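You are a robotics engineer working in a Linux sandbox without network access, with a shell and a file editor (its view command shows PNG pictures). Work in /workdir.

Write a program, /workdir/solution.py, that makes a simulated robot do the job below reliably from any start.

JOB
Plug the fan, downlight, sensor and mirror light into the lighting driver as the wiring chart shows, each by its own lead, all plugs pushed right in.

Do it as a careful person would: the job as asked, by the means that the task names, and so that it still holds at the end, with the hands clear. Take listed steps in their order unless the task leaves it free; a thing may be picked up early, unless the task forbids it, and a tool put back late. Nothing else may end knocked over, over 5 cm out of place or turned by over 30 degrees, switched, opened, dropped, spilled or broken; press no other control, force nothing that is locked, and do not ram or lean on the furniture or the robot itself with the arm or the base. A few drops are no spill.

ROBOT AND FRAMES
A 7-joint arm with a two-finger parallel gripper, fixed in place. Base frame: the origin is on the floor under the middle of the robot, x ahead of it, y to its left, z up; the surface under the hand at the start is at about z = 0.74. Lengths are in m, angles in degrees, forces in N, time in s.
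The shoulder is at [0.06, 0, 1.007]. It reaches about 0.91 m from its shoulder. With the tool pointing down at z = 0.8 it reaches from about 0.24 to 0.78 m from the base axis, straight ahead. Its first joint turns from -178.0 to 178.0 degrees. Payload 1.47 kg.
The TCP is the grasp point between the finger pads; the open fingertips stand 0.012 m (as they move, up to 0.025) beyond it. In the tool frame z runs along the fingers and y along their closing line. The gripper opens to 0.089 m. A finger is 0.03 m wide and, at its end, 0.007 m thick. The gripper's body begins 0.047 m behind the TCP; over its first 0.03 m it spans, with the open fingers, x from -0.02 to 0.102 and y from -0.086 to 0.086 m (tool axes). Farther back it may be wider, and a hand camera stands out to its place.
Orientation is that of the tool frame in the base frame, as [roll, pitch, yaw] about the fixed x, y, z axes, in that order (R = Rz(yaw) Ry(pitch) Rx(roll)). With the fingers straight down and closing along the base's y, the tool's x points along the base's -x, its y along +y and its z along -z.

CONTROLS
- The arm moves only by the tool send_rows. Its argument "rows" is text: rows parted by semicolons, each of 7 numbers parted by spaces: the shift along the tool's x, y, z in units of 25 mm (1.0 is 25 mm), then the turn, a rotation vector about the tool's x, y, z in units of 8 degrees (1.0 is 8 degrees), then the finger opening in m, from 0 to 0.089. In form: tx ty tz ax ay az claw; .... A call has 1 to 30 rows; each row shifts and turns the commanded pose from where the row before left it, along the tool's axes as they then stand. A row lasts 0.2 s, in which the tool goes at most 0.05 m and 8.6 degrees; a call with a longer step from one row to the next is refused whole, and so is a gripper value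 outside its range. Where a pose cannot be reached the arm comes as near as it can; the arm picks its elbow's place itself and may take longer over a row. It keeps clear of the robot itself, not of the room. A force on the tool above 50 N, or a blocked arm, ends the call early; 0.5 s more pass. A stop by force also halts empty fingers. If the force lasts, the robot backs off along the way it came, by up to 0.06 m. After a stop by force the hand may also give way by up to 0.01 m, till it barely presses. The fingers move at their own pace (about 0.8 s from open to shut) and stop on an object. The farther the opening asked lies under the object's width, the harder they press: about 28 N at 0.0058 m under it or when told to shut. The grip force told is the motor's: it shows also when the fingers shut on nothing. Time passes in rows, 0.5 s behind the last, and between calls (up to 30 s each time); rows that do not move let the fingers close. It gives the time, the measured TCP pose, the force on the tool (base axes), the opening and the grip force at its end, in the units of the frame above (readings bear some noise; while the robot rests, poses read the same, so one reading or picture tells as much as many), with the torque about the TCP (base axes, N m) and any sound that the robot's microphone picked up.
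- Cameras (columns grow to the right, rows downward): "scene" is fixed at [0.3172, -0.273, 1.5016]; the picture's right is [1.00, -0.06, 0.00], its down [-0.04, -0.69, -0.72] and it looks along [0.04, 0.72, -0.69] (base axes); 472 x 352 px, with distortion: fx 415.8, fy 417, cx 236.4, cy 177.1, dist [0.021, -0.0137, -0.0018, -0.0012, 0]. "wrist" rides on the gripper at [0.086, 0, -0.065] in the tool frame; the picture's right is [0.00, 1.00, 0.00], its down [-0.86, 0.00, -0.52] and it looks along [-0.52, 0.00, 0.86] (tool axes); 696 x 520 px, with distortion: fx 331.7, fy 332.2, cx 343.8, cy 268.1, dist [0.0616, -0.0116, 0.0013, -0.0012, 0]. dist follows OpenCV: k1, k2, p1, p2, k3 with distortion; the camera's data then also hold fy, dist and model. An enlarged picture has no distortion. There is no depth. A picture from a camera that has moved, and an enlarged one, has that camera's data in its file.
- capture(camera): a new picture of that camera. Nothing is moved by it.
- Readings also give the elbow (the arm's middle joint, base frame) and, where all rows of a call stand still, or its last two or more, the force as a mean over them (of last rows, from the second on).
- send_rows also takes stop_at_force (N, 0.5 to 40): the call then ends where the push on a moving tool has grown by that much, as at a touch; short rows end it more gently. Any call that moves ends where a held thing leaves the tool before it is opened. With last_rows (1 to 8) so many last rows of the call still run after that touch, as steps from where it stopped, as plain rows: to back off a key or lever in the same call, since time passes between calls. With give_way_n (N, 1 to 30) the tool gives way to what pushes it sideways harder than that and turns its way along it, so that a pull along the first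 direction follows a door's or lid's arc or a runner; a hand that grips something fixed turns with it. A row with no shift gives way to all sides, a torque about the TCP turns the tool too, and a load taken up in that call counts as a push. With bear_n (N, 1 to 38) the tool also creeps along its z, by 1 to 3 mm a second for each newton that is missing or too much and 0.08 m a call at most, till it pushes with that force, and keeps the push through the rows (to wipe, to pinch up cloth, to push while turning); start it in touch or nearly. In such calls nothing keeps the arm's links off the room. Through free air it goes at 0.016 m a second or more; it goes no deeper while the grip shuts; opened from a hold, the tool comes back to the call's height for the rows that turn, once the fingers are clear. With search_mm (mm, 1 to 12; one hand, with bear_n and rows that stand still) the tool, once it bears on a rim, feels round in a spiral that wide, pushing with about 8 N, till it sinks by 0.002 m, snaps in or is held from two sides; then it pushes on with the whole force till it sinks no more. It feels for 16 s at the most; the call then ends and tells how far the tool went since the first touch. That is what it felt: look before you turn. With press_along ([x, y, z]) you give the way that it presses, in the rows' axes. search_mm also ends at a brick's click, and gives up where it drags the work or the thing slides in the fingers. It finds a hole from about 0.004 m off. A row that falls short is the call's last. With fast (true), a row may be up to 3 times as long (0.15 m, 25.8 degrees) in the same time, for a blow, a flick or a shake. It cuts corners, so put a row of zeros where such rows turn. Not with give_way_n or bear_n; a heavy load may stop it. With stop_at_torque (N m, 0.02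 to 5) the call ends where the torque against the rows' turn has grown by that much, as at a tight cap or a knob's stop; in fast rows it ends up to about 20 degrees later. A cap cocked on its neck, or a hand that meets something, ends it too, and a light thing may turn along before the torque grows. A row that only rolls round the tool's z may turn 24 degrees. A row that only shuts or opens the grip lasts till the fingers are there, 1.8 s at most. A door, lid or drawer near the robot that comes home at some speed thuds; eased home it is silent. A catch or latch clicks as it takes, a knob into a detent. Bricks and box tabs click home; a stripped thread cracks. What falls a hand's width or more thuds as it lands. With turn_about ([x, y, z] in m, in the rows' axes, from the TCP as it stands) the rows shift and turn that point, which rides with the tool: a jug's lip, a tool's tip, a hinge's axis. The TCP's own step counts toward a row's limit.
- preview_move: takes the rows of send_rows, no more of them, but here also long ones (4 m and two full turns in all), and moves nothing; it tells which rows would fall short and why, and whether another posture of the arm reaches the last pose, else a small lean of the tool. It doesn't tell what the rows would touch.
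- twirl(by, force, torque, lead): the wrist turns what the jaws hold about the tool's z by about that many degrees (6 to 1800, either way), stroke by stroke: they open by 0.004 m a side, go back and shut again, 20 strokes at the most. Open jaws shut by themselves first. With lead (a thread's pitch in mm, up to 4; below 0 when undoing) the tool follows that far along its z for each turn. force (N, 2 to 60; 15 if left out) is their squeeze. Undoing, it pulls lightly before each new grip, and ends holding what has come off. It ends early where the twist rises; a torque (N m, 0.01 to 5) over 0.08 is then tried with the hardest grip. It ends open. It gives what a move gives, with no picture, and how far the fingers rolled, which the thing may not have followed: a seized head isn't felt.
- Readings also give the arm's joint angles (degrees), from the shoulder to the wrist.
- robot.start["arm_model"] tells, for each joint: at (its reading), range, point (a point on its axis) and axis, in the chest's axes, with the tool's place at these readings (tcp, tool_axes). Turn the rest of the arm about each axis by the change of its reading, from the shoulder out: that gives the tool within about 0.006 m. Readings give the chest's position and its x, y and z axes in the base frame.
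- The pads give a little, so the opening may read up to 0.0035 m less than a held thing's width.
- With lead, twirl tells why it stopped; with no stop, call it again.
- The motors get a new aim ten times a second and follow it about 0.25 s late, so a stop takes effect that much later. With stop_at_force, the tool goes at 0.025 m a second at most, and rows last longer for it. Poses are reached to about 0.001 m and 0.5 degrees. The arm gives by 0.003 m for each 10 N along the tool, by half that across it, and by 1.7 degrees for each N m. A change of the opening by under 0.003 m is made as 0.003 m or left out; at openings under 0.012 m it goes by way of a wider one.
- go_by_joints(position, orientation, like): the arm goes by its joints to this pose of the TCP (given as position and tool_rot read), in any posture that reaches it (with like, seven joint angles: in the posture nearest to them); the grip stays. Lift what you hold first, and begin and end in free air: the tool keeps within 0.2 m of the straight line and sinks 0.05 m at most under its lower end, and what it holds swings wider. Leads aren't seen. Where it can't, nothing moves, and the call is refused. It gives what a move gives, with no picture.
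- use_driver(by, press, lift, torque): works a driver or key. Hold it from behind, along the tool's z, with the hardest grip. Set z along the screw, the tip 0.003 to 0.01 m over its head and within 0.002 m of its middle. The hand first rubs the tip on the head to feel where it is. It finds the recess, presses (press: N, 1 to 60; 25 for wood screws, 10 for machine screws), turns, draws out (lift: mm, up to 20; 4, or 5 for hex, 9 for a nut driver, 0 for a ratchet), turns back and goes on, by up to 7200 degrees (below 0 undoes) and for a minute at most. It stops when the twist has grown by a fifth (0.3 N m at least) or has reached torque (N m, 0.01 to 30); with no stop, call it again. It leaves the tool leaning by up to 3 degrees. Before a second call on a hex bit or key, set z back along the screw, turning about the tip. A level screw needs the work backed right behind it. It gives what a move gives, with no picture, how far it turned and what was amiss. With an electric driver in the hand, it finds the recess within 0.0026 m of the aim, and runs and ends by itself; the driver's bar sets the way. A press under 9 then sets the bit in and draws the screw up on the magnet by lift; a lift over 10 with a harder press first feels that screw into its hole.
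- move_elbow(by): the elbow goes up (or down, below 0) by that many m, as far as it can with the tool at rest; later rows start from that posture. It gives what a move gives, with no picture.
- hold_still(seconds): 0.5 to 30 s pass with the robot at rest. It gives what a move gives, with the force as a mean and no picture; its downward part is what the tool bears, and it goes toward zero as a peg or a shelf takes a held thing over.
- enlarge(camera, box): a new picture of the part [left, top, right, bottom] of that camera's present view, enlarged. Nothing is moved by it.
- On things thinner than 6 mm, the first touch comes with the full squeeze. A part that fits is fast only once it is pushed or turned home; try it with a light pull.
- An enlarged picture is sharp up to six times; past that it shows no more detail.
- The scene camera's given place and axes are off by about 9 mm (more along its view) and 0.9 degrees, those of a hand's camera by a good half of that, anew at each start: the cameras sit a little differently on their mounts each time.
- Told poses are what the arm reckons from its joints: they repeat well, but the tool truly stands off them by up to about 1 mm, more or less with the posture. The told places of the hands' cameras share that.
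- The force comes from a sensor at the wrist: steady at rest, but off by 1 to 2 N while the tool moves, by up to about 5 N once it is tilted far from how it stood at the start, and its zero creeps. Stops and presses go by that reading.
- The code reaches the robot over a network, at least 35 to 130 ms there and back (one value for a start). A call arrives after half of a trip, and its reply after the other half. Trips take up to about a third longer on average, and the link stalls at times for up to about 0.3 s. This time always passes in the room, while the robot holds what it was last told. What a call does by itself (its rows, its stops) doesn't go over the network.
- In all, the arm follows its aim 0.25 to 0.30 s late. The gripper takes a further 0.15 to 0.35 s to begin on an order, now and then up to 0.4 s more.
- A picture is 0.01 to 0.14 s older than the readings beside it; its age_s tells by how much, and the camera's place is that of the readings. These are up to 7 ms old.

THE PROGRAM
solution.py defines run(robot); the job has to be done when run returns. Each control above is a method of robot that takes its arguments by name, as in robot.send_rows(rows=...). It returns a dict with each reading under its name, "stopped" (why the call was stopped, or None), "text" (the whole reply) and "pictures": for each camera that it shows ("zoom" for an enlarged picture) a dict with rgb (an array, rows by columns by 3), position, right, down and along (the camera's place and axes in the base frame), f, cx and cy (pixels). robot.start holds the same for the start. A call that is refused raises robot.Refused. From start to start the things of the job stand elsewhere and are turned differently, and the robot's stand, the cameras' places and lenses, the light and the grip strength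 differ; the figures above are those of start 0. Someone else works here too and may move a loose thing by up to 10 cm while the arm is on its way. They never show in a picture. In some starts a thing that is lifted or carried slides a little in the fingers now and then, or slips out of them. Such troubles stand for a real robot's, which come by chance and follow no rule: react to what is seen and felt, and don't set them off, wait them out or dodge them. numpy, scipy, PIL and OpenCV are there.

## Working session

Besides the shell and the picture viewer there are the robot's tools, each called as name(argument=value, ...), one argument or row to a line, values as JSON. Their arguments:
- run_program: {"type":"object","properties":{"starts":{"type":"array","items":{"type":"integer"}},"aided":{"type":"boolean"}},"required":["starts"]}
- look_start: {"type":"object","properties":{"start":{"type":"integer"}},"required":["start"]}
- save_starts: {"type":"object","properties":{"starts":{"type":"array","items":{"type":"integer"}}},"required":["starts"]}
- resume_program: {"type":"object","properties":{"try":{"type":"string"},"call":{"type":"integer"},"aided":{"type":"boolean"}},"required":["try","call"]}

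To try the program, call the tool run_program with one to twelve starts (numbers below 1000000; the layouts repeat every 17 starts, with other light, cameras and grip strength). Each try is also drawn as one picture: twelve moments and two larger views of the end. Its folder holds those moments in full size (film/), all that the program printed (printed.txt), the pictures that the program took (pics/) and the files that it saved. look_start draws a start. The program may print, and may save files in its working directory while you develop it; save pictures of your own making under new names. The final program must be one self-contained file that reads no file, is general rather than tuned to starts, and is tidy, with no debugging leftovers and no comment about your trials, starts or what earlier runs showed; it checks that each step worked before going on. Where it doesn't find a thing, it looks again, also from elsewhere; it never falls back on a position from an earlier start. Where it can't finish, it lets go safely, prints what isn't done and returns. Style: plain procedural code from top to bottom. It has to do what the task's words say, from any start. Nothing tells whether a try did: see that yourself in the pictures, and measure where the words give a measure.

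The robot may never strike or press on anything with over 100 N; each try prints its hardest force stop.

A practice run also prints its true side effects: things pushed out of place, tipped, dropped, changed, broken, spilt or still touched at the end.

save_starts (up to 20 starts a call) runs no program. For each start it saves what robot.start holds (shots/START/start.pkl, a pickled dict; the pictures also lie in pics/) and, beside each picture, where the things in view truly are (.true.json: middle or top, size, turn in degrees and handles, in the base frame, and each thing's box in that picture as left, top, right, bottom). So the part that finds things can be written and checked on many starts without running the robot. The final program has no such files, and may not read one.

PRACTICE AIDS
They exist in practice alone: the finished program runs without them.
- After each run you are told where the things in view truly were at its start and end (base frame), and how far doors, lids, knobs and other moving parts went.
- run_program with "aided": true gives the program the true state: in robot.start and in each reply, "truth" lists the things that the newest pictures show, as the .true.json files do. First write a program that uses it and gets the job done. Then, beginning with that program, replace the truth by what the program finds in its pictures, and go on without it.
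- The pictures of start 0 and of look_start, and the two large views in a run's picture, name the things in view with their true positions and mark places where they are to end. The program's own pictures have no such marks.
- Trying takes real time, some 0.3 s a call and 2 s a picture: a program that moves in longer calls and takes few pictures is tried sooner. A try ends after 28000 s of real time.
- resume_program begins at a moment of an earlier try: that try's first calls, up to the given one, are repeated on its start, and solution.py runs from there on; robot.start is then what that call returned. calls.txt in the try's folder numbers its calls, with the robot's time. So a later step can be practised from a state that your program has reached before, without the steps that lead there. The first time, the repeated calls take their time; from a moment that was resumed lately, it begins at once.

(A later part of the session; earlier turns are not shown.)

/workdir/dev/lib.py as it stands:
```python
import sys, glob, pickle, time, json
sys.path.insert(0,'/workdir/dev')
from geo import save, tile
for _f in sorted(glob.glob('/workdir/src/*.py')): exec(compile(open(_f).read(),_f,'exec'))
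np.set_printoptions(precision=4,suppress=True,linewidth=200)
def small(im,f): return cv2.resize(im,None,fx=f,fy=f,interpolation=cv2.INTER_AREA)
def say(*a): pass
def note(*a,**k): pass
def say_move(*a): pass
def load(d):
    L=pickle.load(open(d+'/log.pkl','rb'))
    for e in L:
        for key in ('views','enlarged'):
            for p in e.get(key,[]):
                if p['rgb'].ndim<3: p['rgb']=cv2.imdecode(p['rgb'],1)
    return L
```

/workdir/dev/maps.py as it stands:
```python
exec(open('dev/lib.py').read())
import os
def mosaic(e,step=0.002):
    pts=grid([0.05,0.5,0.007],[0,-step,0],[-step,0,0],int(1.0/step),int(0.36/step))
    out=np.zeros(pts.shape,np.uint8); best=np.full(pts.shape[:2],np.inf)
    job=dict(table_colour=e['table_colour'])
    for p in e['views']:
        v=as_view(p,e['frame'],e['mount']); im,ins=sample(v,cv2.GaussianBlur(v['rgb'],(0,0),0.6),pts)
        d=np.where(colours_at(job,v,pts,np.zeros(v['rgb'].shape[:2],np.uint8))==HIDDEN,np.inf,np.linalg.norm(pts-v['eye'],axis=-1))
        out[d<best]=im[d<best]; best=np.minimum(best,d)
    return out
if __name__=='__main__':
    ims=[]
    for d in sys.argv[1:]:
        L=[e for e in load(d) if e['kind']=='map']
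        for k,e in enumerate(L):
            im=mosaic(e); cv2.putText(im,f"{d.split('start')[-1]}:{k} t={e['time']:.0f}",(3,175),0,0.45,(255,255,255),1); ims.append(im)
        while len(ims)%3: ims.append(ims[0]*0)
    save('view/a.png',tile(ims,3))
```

run_program(
  starts=[0,1,2,3,4,6,8,9,10,11,15,16],
  aided=true,
)

```text
start 0: the program ran to its end; ended at 1082 s after 742 calls; force stops 0; side effects: none; picture: runs/016_start0/film.png
truly, at the start (base frame, m): blue lead middle [0.559, 0.226, 0.743]; blue plug middle [0.434, 0.294, 0.747], turned 177.0 degrees; blue plug middle [0.454, 0.333, 0.747], turned 139.0 degrees; yellow lead middle [0.211, 0.477, 0.743]; yellow plug middle [0.24, 0.332, 0.747], turned 179.0 degrees; yellow plug middle [0.282, 0.347, 0.747], turned 30.0 degrees; red lead middle [0.235, 0.563, 0.744]; red plug middle [0.328, 0.456, 0.747], turned -19.0 degrees; red plug middle [0.362, 0.483, 0.747], turned 146.0 degrees; green lead middle [0.507, 0.123, 0.743]; green plug middle [0.382, 0.202, 0.747], turned -71.0 degrees; green plug middle [0.411, 0.235, 0.747], turned -122.0 degrees
truly, at the end (base frame, m): blue lead middle [0.288, 0.433, 0.767]; blue plug middle [0.275, 0.586, 0.775], turned 126.0 degrees; blue plug middle [0.354, 0.508, 0.777], turned -118.0 degrees; yellow lead middle [0.242, 0.545, 0.749]; yellow plug middle [0.072, 0.565, 0.75], turned 152.0 degrees; yellow plug middle [0.386, 0.476, 0.776], turned -117.0 degrees; red lead middle [0.224, 0.484, 0.756]; red plug middle [0.419, 0.443, 0.776], turned -101.0 degrees; green lead middle [0.486, 0.25, 0.761]; green plug middle [0.452, 0.411, 0.776], turned 52.0 degrees; green plug middle [0.632, 0.23, 0.776], turned 32.0 degrees
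Not done: the yellow lead isn't plugged into its fitting.

start 1: the program ran to its end; ended at 970 s after 669 calls; force stops 0; side effects: none; picture: runs/016_start1/film.png
truly, at the start (base frame, m): blue lead middle [0.485, 0.33, 0.743]; blue plug middle [0.347, 0.382, 0.747], turned 15.0 degrees; blue plug middle [0.369, 0.42, 0.747], turned -8.0 degrees; yellow lead middle [0.023, 0.495, 0.74]; yellow plug middle [0.157, 0.434, 0.747], turned -85.0 degrees; yellow plug middle [0.169, 0.476, 0.747], turned -112.0 degrees; red lead middle [0.205, 0.636, 0.743]; red plug middle [0.261, 0.512, 0.747], turned 28.0 degrees; red plug middle [0.303, 0.522, 0.747], turned 120.0 degrees; green lead middle [0.433, 0.27, 0.743]; green plug middle [0.289, 0.302, 0.747], turned -51.0 degrees; green plug middle [0.305, 0.343, 0.747], turned -102.0 degrees; wiring chart middle [0.605, 0.631, 0.873], turned -51.0 degrees
truly, at the end (base frame, m): blue lead middle [0.202, 0.458, 0.763]; blue plug middle [0.275, 0.587, 0.776], turned 135.0 degrees; blue plug middle [0.352, 0.507, 0.776], turned 134.0 degrees; yellow lead middle [0.363, 0.318, 0.762]; yellow plug middle [0.386, 0.476, 0.776], turned -45.0 degrees; yellow plug middle [0.53, 0.332, 0.776], turned -167.0 degrees; red lead middle [0.22, 0.486, 0.757]; red plug middle [0.419, 0.443, 0.776], turned -89.0 degrees; red plug middle [0.173, 0.689, 0.776], turned 173.0 degrees; green lead middle [0.516, 0.263, 0.755]; green plug middle [0.452, 0.411, 0.776], turned 18.0 degrees; green plug middle [0.633, 0.23, 0.776], turned -1.0 degrees
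All eight plugs are in, as the chart shows.

start 2: the program ran to its end; ended at 888 s after 591 calls; force stops 0; side effects: none; picture: runs/016_start2/film.png
truly, at the start (base frame, m): blue lead middle [0.475, 0.29, 0.743]; blue plug middle [0.349, 0.351, 0.747], turned -31.0 degrees; blue plug middle [0.364, 0.392, 0.747], turned 142.0 degrees; yellow lead middle [-0.082, 0.573, 0.743]; yellow plug middle [0.05, 0.509, 0.747], turned -110.0 degrees; yellow plug middle [0.064, 0.551, 0.747], turned -112.0 degrees; red lead middle [0.147, 0.549, 0.743]; red plug middle [0.248, 0.442, 0.747], turned 57.0 degrees; red plug middle [0.275, 0.476, 0.747], turned 90.0 degrees; green lead middle [0.298, 0.356, 0.743]; green plug middle [0.152, 0.378, 0.747], turned -47.0 degrees; green plug middle [0.165, 0.42, 0.747], turned -96.0 degrees
truly, at the end (base frame, m): blue lead middle [0.215, 0.5, 0.761]; blue plug middle [0.169, 0.622, 0.775], turned 47.0 degrees; blue plug middle [0.39, 0.418, 0.747], turned 47.0 degrees; yellow lead middle [0.251, 0.349, 0.752]; yellow plug middle [0.28, 0.511, 0.776], turned -136.0 degrees; red lead middle [0.135, 0.533, 0.769]; red plug middle [0.313, 0.479, 0.776], turned -158.0 degrees; red plug middle [0.067, 0.724, 0.776], turned 136.0 degrees; green lead middle [0.411, 0.293, 0.755]; green plug middle [0.345, 0.446, 0.775], turned 37.0 degrees
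Not done: the blue lead isn't plugged into the driver.

start 3: the program ran to its end; ended at 951 s after 689 calls; force stops 0; side effects: none; picture: runs/016_start3/film.png
truly, at the start (base frame, m): blue lead middle [0.519, 0.256, 0.743]; blue plug middle [0.41, 0.327, 0.747], turned -115.0 degrees; blue plug middle [0.42, 0.37, 0.747], turned 90.0 degrees; yellow lead middle [0.202, 0.402, 0.743]; yellow plug middle [0.29, 0.281, 0.747], turned -165.0 degrees; yellow plug middle [0.318, 0.315, 0.747], turned -118.0 degrees; red lead middle [0.211, 0.473, 0.743]; red plug middle [0.31, 0.376, 0.747], turned -46.0 degrees; red plug middle [0.347, 0.4, 0.747], turned 141.0 degrees; green lead middle [0.446, 0.078, 0.743]; green plug middle [0.354, 0.193, 0.747], turned -90.0 degrees; green plug middle [0.392, 0.215, 0.747], turned -141.0 degrees
truly, at the end (base frame, m): blue lead middle [0.521, 0.154, 0.75]; blue plug middle [0.424, 0.249, 0.747], turned 103.0 degrees; blue plug middle [0.472, 0.297, 0.747], turned 45.0 degrees; yellow lead middle [0.346, 0.33, 0.761]; yellow plug middle [0.53, 0.262, 0.776], turned -153.0 degrees; yellow plug middle [0.386, 0.405, 0.775], turned -70.0 degrees; red lead middle [0.249, 0.438, 0.762]; red plug middle [0.173, 0.618, 0.776], turned -125.0 degrees; red plug middle [0.419, 0.373, 0.776], turned 154.0 degrees; green lead middle [0.452, 0.156, 0.752]; green plug middle [0.45, 0.338, 0.777], turned -97.0 degrees; green plug middle [0.632, 0.159, 0.776], turned 42.0 degrees
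Not done: the blue lead isn't plugged into the driver.
Not done: the blue lead isn't plugged into its fitting.
Not done: the green lead isn't plugged into the driver.
Not done: the green lead isn't plugged into its fitting.

start 4: the program ran to its end; ended at 1111 s after 732 calls; force stops 0; side effects: none; picture: runs/016_start4/film.png
truly, at the start (base frame, m): blue lead middle [0.603, 0.293, 0.744]; blue plug middle [0.496, 0.387, 0.747], turned 133.0 degrees; blue plug middle [0.525, 0.419, 0.747], turned 152.0 degrees; yellow lead middle [0.181, 0.583, 0.744]; yellow plug middle [0.22, 0.441, 0.747], turned 75.0 degrees; yellow plug middle [0.258, 0.459, 0.747], turned -65.0 degrees; red lead middle [0.174, 0.55, 0.744]; red plug middle [0.302, 0.48, 0.747], turned 160.0 degrees; red plug middle [0.32, 0.52, 0.747], turned -15.0 degrees; green lead middle [0.564, 0.25, 0.743]; green plug middle [0.437, 0.325, 0.747], turned -71.0 degrees; green plug middle [0.465, 0.359, 0.747], turned -122.0 degrees
truly, at the end (base frame, m): blue lead middle [0.203, 0.53, 0.756]; blue plug middle [0.275, 0.657, 0.776], turned 133.0 degrees; blue plug middle [0.354, 0.579, 0.776], turned 77.0 degrees; yellow lead middle [0.387, 0.456, 0.763]; yellow plug middle [0.385, 0.544, 0.775], turned -111.0 degrees; yellow plug middle [0.53, 0.403, 0.776], turned -55.0 degrees; red lead middle [0.244, 0.554, 0.754]; red plug middle [0.419, 0.514, 0.776], turned -166.0 degrees; red plug middle [0.173, 0.759, 0.776], turned 138.0 degrees; green lead middle [0.445, 0.306, 0.757]; green plug middle [0.451, 0.482, 0.776], turned -131.0 degrees; green plug middle [0.632, 0.301, 0.776], turned 40.0 degrees
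All eight plugs are in, as the chart shows.

start 6: the program ran to its end; ended at 813 s after 541 calls; force stops 0; side effects: none; picture: runs/016_start6/film.png
truly, at the start (base frame, m): blue lead middle [0.508, 0.307, 0.743]; blue plug middle [0.391, 0.396, 0.747], turned -2.0 degrees; blue plug middle [0.422, 0.426, 0.747], turned -25.0 degrees; yellow lead middle [0.204, 0.512, 0.743]; yellow plug middle [0.283, 0.388, 0.747], turned -130.0 degrees; yellow plug middle [0.316, 0.417, 0.747], turned 63.0 degrees; red lead middle [0.251, 0.665, 0.743]; red plug middle [0.309, 0.544, 0.747], turned 24.0 degrees; red plug middle [0.352, 0.553, 0.747], turned 122.0 degrees; green lead middle [0.509, 0.141, 0.743]; green plug middle [0.41, 0.251, 0.747], turned -87.0 degrees; green plug middle [0.447, 0.275, 0.747], turned -137.0 degrees
truly, at the end (base frame, m): blue lead middle [0.248, 0.484, 0.753]; blue plug middle [0.389, 0.544, 0.776], turned 85.0 degrees; yellow lead middle [0.386, 0.357, 0.757]; yellow plug middle [0.565, 0.368, 0.776], turned -176.0 degrees; yellow plug middle [0.422, 0.511, 0.776], turned -125.0 degrees; red lead middle [0.257, 0.52, 0.754]; red plug middle [0.454, 0.479, 0.776], turned -110.0 degrees; red plug middle [0.208, 0.724, 0.776], turned -99.0 degrees; green lead middle [0.485, 0.27, 0.76]; green plug middle [0.487, 0.446, 0.776], turned 159.0 degrees; green plug middle [0.668, 0.265, 0.775], turned 65.0 degrees
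All eight plugs are in, as the chart shows.

start 8: the program ran to its end; ended at 1380 s after 956 calls; force stops 0; side effects: none; picture: runs/016_start8/film.png
truly, at the start (base frame, m): blue lead middle [0.577, 0.145, 0.743]; blue plug middle [0.479, 0.253, 0.747], turned -30.0 degrees; blue plug middle [0.512, 0.279, 0.747], turned 116.0 degrees; yellow lead middle [0.167, 0.446, 0.745]; yellow plug middle [0.243, 0.314, 0.747], turned 95.0 degrees; yellow plug middle [0.259, 0.344, 0.747], turned -64.0 degrees; red lead middle [0.223, 0.437, 0.743]; red plug middle [0.343, 0.356, 0.747], turned 154.0 degrees; red plug middle [0.364, 0.392, 0.747], turned 126.0 degrees; green lead middle [0.546, 0.121, 0.744]; green plug middle [0.416, 0.185, 0.747], turned -49.0 degrees; green plug middle [0.436, 0.222, 0.747], turned -78.0 degrees
truly, at the end (base frame, m): blue lead middle [0.261, 0.401, 0.753]; blue plug middle [0.389, 0.473, 0.775], turned 60.0 degrees; yellow lead middle [0.257, 0.243, 0.607]; yellow plug middle [0.263, 0.229, 0.351], turned -114.0 degrees; yellow plug middle [0.301, 0.319, 0.748], turned 31.0 degrees; red lead middle [0.285, 0.492, 0.76]; red plug middle [0.453, 0.408, 0.776], turned -155.0 degrees; green lead middle [0.486, 0.193, 0.754]; green plug middle [0.487, 0.375, 0.776], turned 49.0 degrees; green plug middle [0.668, 0.194, 0.776], turned -4.0 degrees
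Not done: the yellow lead isn't plugged into the driver.
Not done: the yellow lead isn't plugged into its fitting.

start 9: the program ran to its end; ended at 708 s after 467 calls; force stops 0; side effects: none; picture: runs/016_start9/film.png
truly, at the start (base frame, m): blue lead middle [0.482, 0.348, 0.743]; blue plug middle [0.35, 0.415, 0.747], turned -12.0 degrees; blue plug middle [0.375, 0.45, 0.747], turned 4.0 degrees; yellow lead middle [0.16, 0.544, 0.743]; yellow plug middle [0.194, 0.402, 0.747], turned -52.0 degrees; yellow plug middle [0.235, 0.417, 0.747], turned 129.0 degrees; red lead middle [0.092, 0.628, 0.744]; red plug middle [0.23, 0.571, 0.747], turned -10.0 degrees; red plug middle [0.238, 0.621, 0.747], turned -5.0 degrees; green lead middle [0.412, 0.289, 0.743]; green plug middle [0.271, 0.332, 0.747], turned -56.0 degrees; green plug middle [0.29, 0.371, 0.747], turned -106.0 degrees
truly, at the end (base frame, m): blue lead middle [0.187, 0.475, 0.753]; blue plug middle [0.319, 0.544, 0.776], turned 36.0 degrees; yellow lead middle [0.337, 0.422, 0.767]; yellow plug middle [0.494, 0.368, 0.776], turned -177.0 degrees; yellow plug middle [0.351, 0.511, 0.776], turned 137.0 degrees; red lead middle [0.173, 0.56, 0.758]; red plug middle [0.382, 0.478, 0.776], turned -29.0 degrees; red plug middle [0.137, 0.725, 0.776], turned -167.0 degrees; green lead middle [0.482, 0.297, 0.758]; green plug middle [0.416, 0.446, 0.776], turned 35.0 degrees; green plug middle [0.597, 0.265, 0.776], turned 46.0 degrees
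All eight plugs are in, as the chart shows.

start 10: the program ran to its end; ended at 542 s after 326 calls; force stops 0; side effects: none; picture: runs/016_start10/film.png
truly, at the start (base frame, m): blue lead middle [0.525, 0.252, 0.743]; blue plug middle [0.405, 0.314, 0.747], turned -121.0 degrees; blue plug middle [0.417, 0.356, 0.747], turned 139.0 degrees; yellow lead middle [0.019, 0.475, 0.743]; yellow plug middle [0.125, 0.373, 0.747], turned -117.0 degrees; yellow plug middle [0.151, 0.409, 0.747], turned 76.0 degrees; red lead middle [0.184, 0.544, 0.743]; red plug middle [0.249, 0.412, 0.747], turned 32.0 degrees; red plug middle [0.285, 0.437, 0.747], turned 68.0 degrees; green lead middle [0.334, 0.194, 0.743]; green plug middle [0.278, 0.33, 0.747], turned -90.0 degrees; green plug middle [0.321, 0.34, 0.747], turned -157.0 degrees
truly, at the end (base frame, m): blue lead middle [0.251, 0.388, 0.759]; blue plug middle [0.24, 0.551, 0.776], turned 135.0 degrees; blue plug middle [0.319, 0.473, 0.776], turned 122.0 degrees; yellow lead middle [0.311, 0.296, 0.754]; yellow plug middle [0.495, 0.297, 0.776], turned -138.0 degrees; yellow plug middle [0.351, 0.44, 0.776], turned -121.0 degrees; red lead middle [0.191, 0.447, 0.756]; red plug middle [0.383, 0.408, 0.776], turned 25.0 degrees; red plug middle [0.138, 0.654, 0.776], turned -126.0 degrees; green lead middle [0.44, 0.214, 0.76]; green plug middle [0.416, 0.375, 0.776], turned 32.0 degrees; green plug middle [0.597, 0.194, 0.775], turned 36.0 degrees
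All eight plugs are in, as the chart shows.

start 11: the program ran to its end; ended at 708 s after 433 calls; force stops 0; side effects: none; picture: runs/016_start11/film.png
truly, at the start (base frame, m): blue lead middle [0.509, 0.194, 0.744]; blue plug middle [0.408, 0.315, 0.747], turned 114.0 degrees; blue plug middle [0.46, 0.32, 0.747], turned -3.0 degrees; yellow lead middle [0.063, 0.399, 0.742]; yellow plug middle [0.191, 0.322, 0.747], turned -131.0 degrees; yellow plug middle [0.201, 0.355, 0.747], turned -113.0 degrees; red lead middle [0.201, 0.41, 0.743]; red plug middle [0.341, 0.366, 0.747], turned 30.0 degrees; red plug middle [0.348, 0.41, 0.747], turned 171.0 degrees; green lead middle [0.514, 0.132, 0.743]; green plug middle [0.368, 0.149, 0.747], turned 121.0 degrees; green plug middle [0.378, 0.19, 0.747], turned -34.0 degrees
truly, at the end (base frame, m): blue lead middle [0.319, 0.359, 0.762]; blue plug middle [0.354, 0.437, 0.776], turned 46.0 degrees; yellow lead middle [0.355, 0.292, 0.76]; yellow plug middle [0.386, 0.405, 0.775], turned 135.0 degrees; yellow plug middle [0.53, 0.262, 0.776], turned 166.0 degrees; red lead middle [0.237, 0.406, 0.758]; red plug middle [0.419, 0.373, 0.776], turned -149.0 degrees; green lead middle [0.471, 0.233, 0.757]; green plug middle [0.451, 0.34, 0.775], turned 38.0 degrees; green plug middle [0.632, 0.159, 0.776], turned 115.0 degrees
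All eight plugs are in, as the chart shows.

start 15: the program ran to its end; ended at 759 s after 528 calls; force stops 0; side effects: none; picture: runs/016_start15/film.png
truly, at the start (base frame, m): blue lead middle [0.612, 0.224, 0.743]; blue plug middle [0.489, 0.305, 0.747], turned 2.0 degrees; blue plug middle [0.519, 0.338, 0.747], turned -21.0 degrees; yellow lead middle [0.124, 0.579, 0.743]; yellow plug middle [0.172, 0.428, 0.747], turned 124.0 degrees; yellow plug middle [0.197, 0.467, 0.747], turned -62.0 degrees; red lead middle [0.211, 0.572, 0.743]; red plug middle [0.289, 0.448, 0.747], turned -102.0 degrees; red plug middle [0.322, 0.476, 0.747], turned 102.0 degrees; green lead middle [0.384, 0.226, 0.743]; green plug middle [0.314, 0.356, 0.747], turned -100.0 degrees; green plug middle [0.356, 0.371, 0.747], turned -151.0 degrees
truly, at the end (base frame, m): blue lead middle [0.279, 0.424, 0.755]; blue plug middle [0.276, 0.586, 0.776], turned 134.0 degrees; blue plug middle [0.354, 0.508, 0.776], turned 43.0 degrees; yellow lead middle [0.355, 0.375, 0.757]; yellow plug middle [0.529, 0.332, 0.775], turned -133.0 degrees; yellow plug middle [0.386, 0.476, 0.776], turned -129.0 degrees; red lead middle [0.325, 0.457, 0.749]; red plug middle [0.417, 0.442, 0.775], turned -109.0 degrees; red plug middle [0.47, 0.392, 0.747], turned 70.0 degrees; green lead middle [0.477, 0.25, 0.758]; green plug middle [0.452, 0.411, 0.776], turned 51.0 degrees; green plug middle [0.632, 0.23, 0.776], turned 41.0 degrees
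Not done: the red lead isn't plugged into its fitting.

start 16: the program ran to its end; ended at 913 s after 649 calls; force stops 0; side effects: none; picture: runs/016_start16/film.png
truly, at the start (base frame, m): blue lead middle [0.45, -0.13, 0.745]; blue plug middle [0.473, 0.015, 0.747], turned -67.0 degrees; blue plug middle [0.514, 0.003, 0.747], turned 4.0 degrees; yellow lead middle [0.426, 0.232, 0.745]; yellow plug middle [0.388, 0.093, 0.747], turned 56.0 degrees; yellow plug middle [0.431, 0.086, 0.747], turned 30.0 degrees; red lead middle [0.401, 0.325, 0.743]; red plug middle [0.441, 0.184, 0.747], turned -9.0 degrees; red plug middle [0.481, 0.202, 0.747], turned 113.0 degrees; green lead middle [0.421, -0.131, 0.744]; green plug middle [0.312, -0.032, 0.747], turned -91.0 degrees; green plug middle [0.348, -0.004, 0.747], turned -139.0 degrees; wiring chart middle [0.802, 0.155, 0.873], turned -89.0 degrees
truly, at the end (base frame, m): blue lead middle [0.39, 0.165, 0.765]; blue plug middle [0.51, 0.159, 0.775], turned 13.0 degrees; yellow lead middle [0.373, 0.01, 0.754]; yellow plug middle [0.51, -0.09, 0.775], turned 165.0 degrees; yellow plug middle [0.51, 0.113, 0.776], turned -172.0 degrees; red lead middle [0.399, 0.24, 0.753]; red plug middle [0.509, 0.067, 0.775], turned -180.0 degrees; green lead middle [0.464, 0.017, 0.758]; green plug middle [0.522, -0.014, 0.75], turned -23.0 degrees; green plug middle [0.509, 0.02, 0.776], turned -163.0 degrees
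Not done: the green lead isn't plugged into its fitting.
```

```bash
cd /workdir; cat > dev/steps.py <<'E'
import sys,re
for d in sys.argv[1:]:
    print('==',d); out=[]
    for l in open(d+'/log.txt'):
        l=re.sub(r'\s+',' ',l.strip()); l=re.sub(r'\.0(?=[,\]])','',l); l=l.replace('[ ','[').replace('. ',' ').replace('.]',']').replace(', ',' ')
        if l.startswith('map'): out.append('#'+l.split()[1]+'('+l.split()[-1]+')'); continue
        if not out: continue
        if l.startswith('pushed') and l.endswith('snap'): l='SNAP'
        if l.startswith('grip True'): l='G'
        l=re.sub(r' (le=0|ro=0|ba=7|op=24|fl=1|so=0|be=6|to=0)(?= |$)','',l)
        l=re.sub(r'(\d)\.\d+(?=[ \]])',r'\1',l) if not re.match('grip|MOVE|red|blue|green|yellow|drag',l) else l
        l=re.sub(r'^(red|blue|green|yellow) \[(\S+)\.\d* (\S+)\.\d*\] \[',r'\1 [',l)
        l=re.sub(r'stopped in row \d+: ','',l)
        out[-1]+=' | '+l[:150]
    print('\n'.join(out))
E
python3 dev/steps.py runs/016_start{0,2,3}; python3 dev/maps.py runs/016_start0; cp view/a.png view/b.png; python3 dev/maps.py runs/016_start2
```

```text
== runs/016_start0
#0(0) | red [-69 51] [-70 51 7] [-96 0 1] -> -0.023 | plug in tu=0 | G | SNAP
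#1(1) | red [-17 34 7] [-47 0 5] -> 0.325 | shift tu=0 le=15 ro=10 ba=13 op=19 be=-0 to [-126 30 31] -1.923 | G
#2(1) | red [-105 34.1] [-106 35 8] [-4 -6 0] -> 0.325 | plug in tu=0 | G | SNAP
#3(2) | blue [-108.9 -139 ] [-110 -139 7] [109 0 -0] -> 0.18 | plug in tu=-360 so=15 | G | SNAP
#4(3) | blue [-20.8 -100 ] [-22 -100 7] [23 0 0] -> 0.069 | plug in tu=-360 le=10 ba=12 op=20 be=3.45 | G | SNAP | MOVE [-120 70 250] [-360 10 0] got [-76 70 197] [-360 10 0] F [0 0 0] 0.024 J [135 28 -81 115 32 54 175] None
#5(4) | green [-160 -56 7] [76 0 0] -> -0.069 | green [-212 -314] None None -> -0.069 | green [-230 -288] None None -> -0.069 | green [-158 -134] None None -> -0.325 | shift tu=-360 ba=-14 to=0 to [-158 -107 26 ] -328.7953 | grip False short 12.7 width 0.024 | not picked
#6(4) | green [-153.6 -63 ] [-160 -56 7] [77 0 -0] -> -0.069 | green [-212 -314] None None -> -0.325 | green [-230 -286] None None -> -0.069 | green [-158 -134] None None -> -0.325 | drag [-175.2 -114 3.5] 0.064 to [-195.2 -148.6 23 ] 0.0 | G
#7(4) | green [-177 -92 7] [72 0 -1] -> -0.069 | plug in tu=-360 ba=12 to=0.0586 | G | SNAP
#8(5) | green [-117 -6 7] [92 0 -3] -> -0.325 | plug in tu=-360 ba=17 op=20 to=0.364 | G | SNAP
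#9(6) | yellow [-146 69 7] [-124 0 2] -> 0.023 | plug in tu=0 ba=17 to=0.32 | G | SNAP
#10(7) | yellow [-204 124 7] [-119 0 1] -> -0.18 | shift tu=0 ba=-22 to=0 to [-176 221 26 ] -73.5678 | G
#11(7) | yellow [-250 244 7] [207 0 -1] -> -0.18 | plug in tu=-360 | not picked
#12(7) | yellow [-250 244 7] [208 0 -2] -> -0.18 | plug in tu=-360 | not picked
#13(7) | yellow [-250 244 7] [207 0 -1] -> -0.18 | shift tu=-360 ba=4 to [-161 273 26 ] -197.5178 | not picked
#14(7) | yellow [-249 243] [-250 244 7] [208 0 -1] -> -0.18 | drag [-179.5 269 2 ] 0.07 to [-109.5 269 23 ] 0.0 | G
#15(7) | yellow [-206 276 7] [203 0 -1] -> -0.18 | plug in tu=-360 | not picked
#16(7) | yellow [-205 275.7] [-206 276 7] [203 0 -2] -> -0.18 | plug in tu=-360 | not picked
#17(7) | yellow [-206 276 7] [203 0 -2] -> -0.18 | shift tu=-360 ba=4 to [-172 326 26 ] -202.1718 | not picked
#18(7) | yellow [-206 276 7] [203 0 1] -> -0.18 | drag [-146.5 294.5 8 ] 0.058 to [-108.9 308.2 27 ] 0.0 | G
#19(7) | yellow [-175 308 10] [197 0 40] -> -0.18 | plug in tu=-360 fl=4 be=5.16 | grip False short 0.8 width 0.0195 | not picked
#20(7) | real 1185 maps 21
== runs/016_start2
#0(0) | blue [-80 -138 7] [115 0 0] -> 0.18 | plug in tu=-180 le=20 op=20 be=0 to=0.809 | G | SNAP
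#1(1) | blue [-0 -126 7] [42 0 0] -> 0.069 | drag [-173 24.5 9.5] 0.298 to [-103 145.7 28.5] 0.0 | G | doubted [-0 180 36 ]
#2(0) | green [-227.2 55 ] [-227 55 7] [132 0 -2] -> -0.069 | plug in tu=-360 | G | SNAP
#3(1) | green [-173 50 7] [107 0 -2] -> -0.325 | plug in tu=-360 | G | SNAP
#4(2) | blue [-15.1 180 ] None None -> 0.18
#5(2) | MOVE [-49 342 149] [0 -12 0] got [-128 428 142] [0 8 0] F [-1 0 0] 0.024 J [105 66 -4 29 -3 80 -121] None | blue [-122 342 9] [41 -1 18] -> 0.18 | plug in tu=0 | G | SNAP
#6(3) | blue [-69 -12.1] [-71 -12 11] [-76 -23 34] -> 0.069 | plug in tu=0 ro=-8 ba=17 op=20 fl=4 be=3 to=0.0625 | grip False short 1.2 width 0.0 | not picked
#7(3) | blue [-72 -18 10] [-74 -24 34] -> 0.069 | plug in tu=0 ro=-8 ba=12 op=20 fl=4 be=3 to=0.0583 | grip False short 0.4 width 0.0 | not picked
#8(3) | blue [-76 -20 10] [-82 -23 3] -> 0.069 | shift tu=0 ba=21 fl=4 be=5 to=0 to [-137 -47 35] -37.2132 | grip False short 1.0 width 0.0 | not picked
#9(3) | red [-92 -7 7] [-92 0 2] -> -0.023 | red [-43 2 7] [-83 0 1] -> 0.325 | plug in tu=0 ro=15 be=1.12 | G | SNAP
#10(4) | red [-91 25 7] [-84 0 2] -> -0.023 | shift tu=0 ro=10 ba=-5 fl=4 be=-1 to=0 to [-146 39 32] -38.6866 | G
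#11(4) | red [-146 44.4] [-146 44 7] [-57 0 1] -> -0.023 | plug in tu=0 | G | SNAP
#12(5) | yellow [-182 184 7] [-66 0 1] -> -0.18 | plug in tu=0 le=10 ro=8 ba=17 op=20 be=1 to=0.552 | G | search 4 [-3 -0 -1] | search 7 [-0 -0 -6] | SNAP
#13(6) | yellow [-124 186 7] [18 0 1] -> 0.023 | plug in tu=0 ba=3 to=0.119 | G | SNAP
#14(7) | blue [-3 -120 7] [-87 0 2] -> 0.069 | no rough hold | nothing to do
#15(7) | blue [-4 -120 7] [-87 0 2] -> 0.069 | no rough hold | nothing to do
#16(7) | blue [-3 -120 7] [-88 0 1] -> 0.069 | no rough hold | nothing to do
#17(7) | blue [-3 -120 7] [-88 0 2] -> 0.069 | no rough hold | nothing to do
#18(7) | blue [-3 -120 7] [-88 0 2] -> 0.069 | no rough hold | nothing to do
#19(7) | blue [-3 -120 7] [-88 0 2] -> 0.069 | no rough hold | nothing to do
#20(7) | real 1020 maps 21
== runs/016_start3
#0(0) | green [-188.3 -104 ] [-188 -103 7] [75 0 -1] -> -0.069 | plug in tu=-360 | G | SNAP
#1(1) | green [-143 -114 7] [81 0 -1] -> -0.325 | plug in tu=-360 ba=12 to=0.167 | G | SNAP | doubted [-0 -325 36 ]
#2(1) | green [-15 -325 36] [0 1 -1] -> -0.325 | doubted [-0 -325 36 ]
#3(1) | green [-15 -325 36] [0 1 -1] -> -0.325 | doubted [-0 -325 36 ]
#4(1) | green [-15 -325 36] [0 1 0] -> -0.325
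#5(2) | yellow [-171 4 7] [-92 0 0] -> -0.18 | plug in tu=0 | G | SNAP | doubted [-0 -325 36 ]
#6(2) | green [-15 -324 37] [-0 1 3] -> -0.325 | doubted [-0 -325 36 ]
#7(2) | green [-15 -325 36] [0 2 -2] -> -0.325
#8(3) | yellow [-122 -1.9] [-122 -1 7] [-101 0 1] -> 0.023 | plug in tu=0 to=0.00724 | G | SNAP
#9(4) | blue [-54 -48 7] [121 0 -1] -> 0.18 | blue [-17 -25 7] [120 0 -2] -> 0.069 | shift tu=-360 le=-15 ba=-5 be=2 to [-111 -37 29] -283.7934 | G | MOVE [-60 -39 100] [-239 -15 0] got [-61 -38 71] [-239 -14 0] F [-2 -1 -4] 0.014 J [11 15 37 132 -39 36 93] the force on the tool changed by
#10(4) | blue [-54 -47 7] [121 0 -4] -> 0.18 | blue [-17 -25 7] [120 0 -2] -> 0.069 | shift tu=-360 ro=-28 ba=-22 op=19 be=-1 to [-113 -0 30] -284.8274 | grip False short 1.0 width 0.0 | not picked
#11(4) | blue [-54 -47 7] [121 0 -1] -> 0.18 | blue [-13 -24 7] [113 0 -3] -> 0.069 | drag [-63.5 -252.5 2 ] 0.214 to [-140.1 -316.8 23 ] 0.0 | G
#12(4) | red [-36 47 7] [-60 0 4] -> -0.023 | plug in tu=0 le=10 ro=8 ba=17 op=20 be=1 to=0.567 | G | MOVE [-49 63 100] [-59 10 8] got [-49 63 59] [-60 10 8] F [0 0 0] 0.014 J [3 27 55 129 -54 35 -67] the force on the tool changed by
#13(4) | red [-238 200] None None -> -0.023 | red [-240 192] None None -> -0.023 | red [-78 104] None None -> 0.325 | red [-42.9 43 ] [-34 48 7] [-54 0 4] -> -0.023 | plug in tu=0 le=10 ro=8 ba=17 op=20 be=1 to=0.781 | grip False short 6.8 width 0.0199 | not picked
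#14(4) | red [-240 192] None None -> 0.325 | red [-240 194] None None -> 0.325 | red [-78 104] None None -> 0.325 | red [-31 50 7] [-50 0 3] -> -0.023 | shift tu=0 ro=10 ba=13 op=19 fl=4 be=-0 to=0 to [-136 -30 32] -5.3102 | grip False short 8.5 width 0.0187 | not picked
#15(4) | red [-242 186] None None -> 0.325 | red [-242 190] None None -> 0.325 | red [-78 104] None None -> 0.325 | red [-30 50.3] [-30 51 7] [-50 0 3] -> -0.023 | plug in tu=0 le=10 ro=8 ba=12 op=20 be=1 to=0.58 | G | SNAP | doubted [-0 -325 36 ]
#16(4) | red [-61 48 10] [29 -12 2] -> 0.325 | plug in tu=0 ro=-15 op=20 fl=4 be=0 to=0.13 | G | MOVE [-60 326 100] [-3 11 0] got [-67 113 100] [21 3 -12] F [1 0 -1] 0.0152 J [175 -65 -90 119 -78 85 -133] None | doubted [0 23 36] | doubted [0 -69 36]
#17(2) | red [-26 87.9] [-28 88 7] [30 0 3] -> 0.325 | plug in tu=0 le=10 ba=17 be=3.45 | G | SNAP
#18(3) | yellow [-14.7 23 ] [-16 24 36] [-0 3 6] -> 0.023 | doubted [0 23 36]
#19(3) | yellow [-14.7 23 ] [-16 24 36] [-0 2 2] -> 0.023
#20(4) | real 1027 maps 21
```

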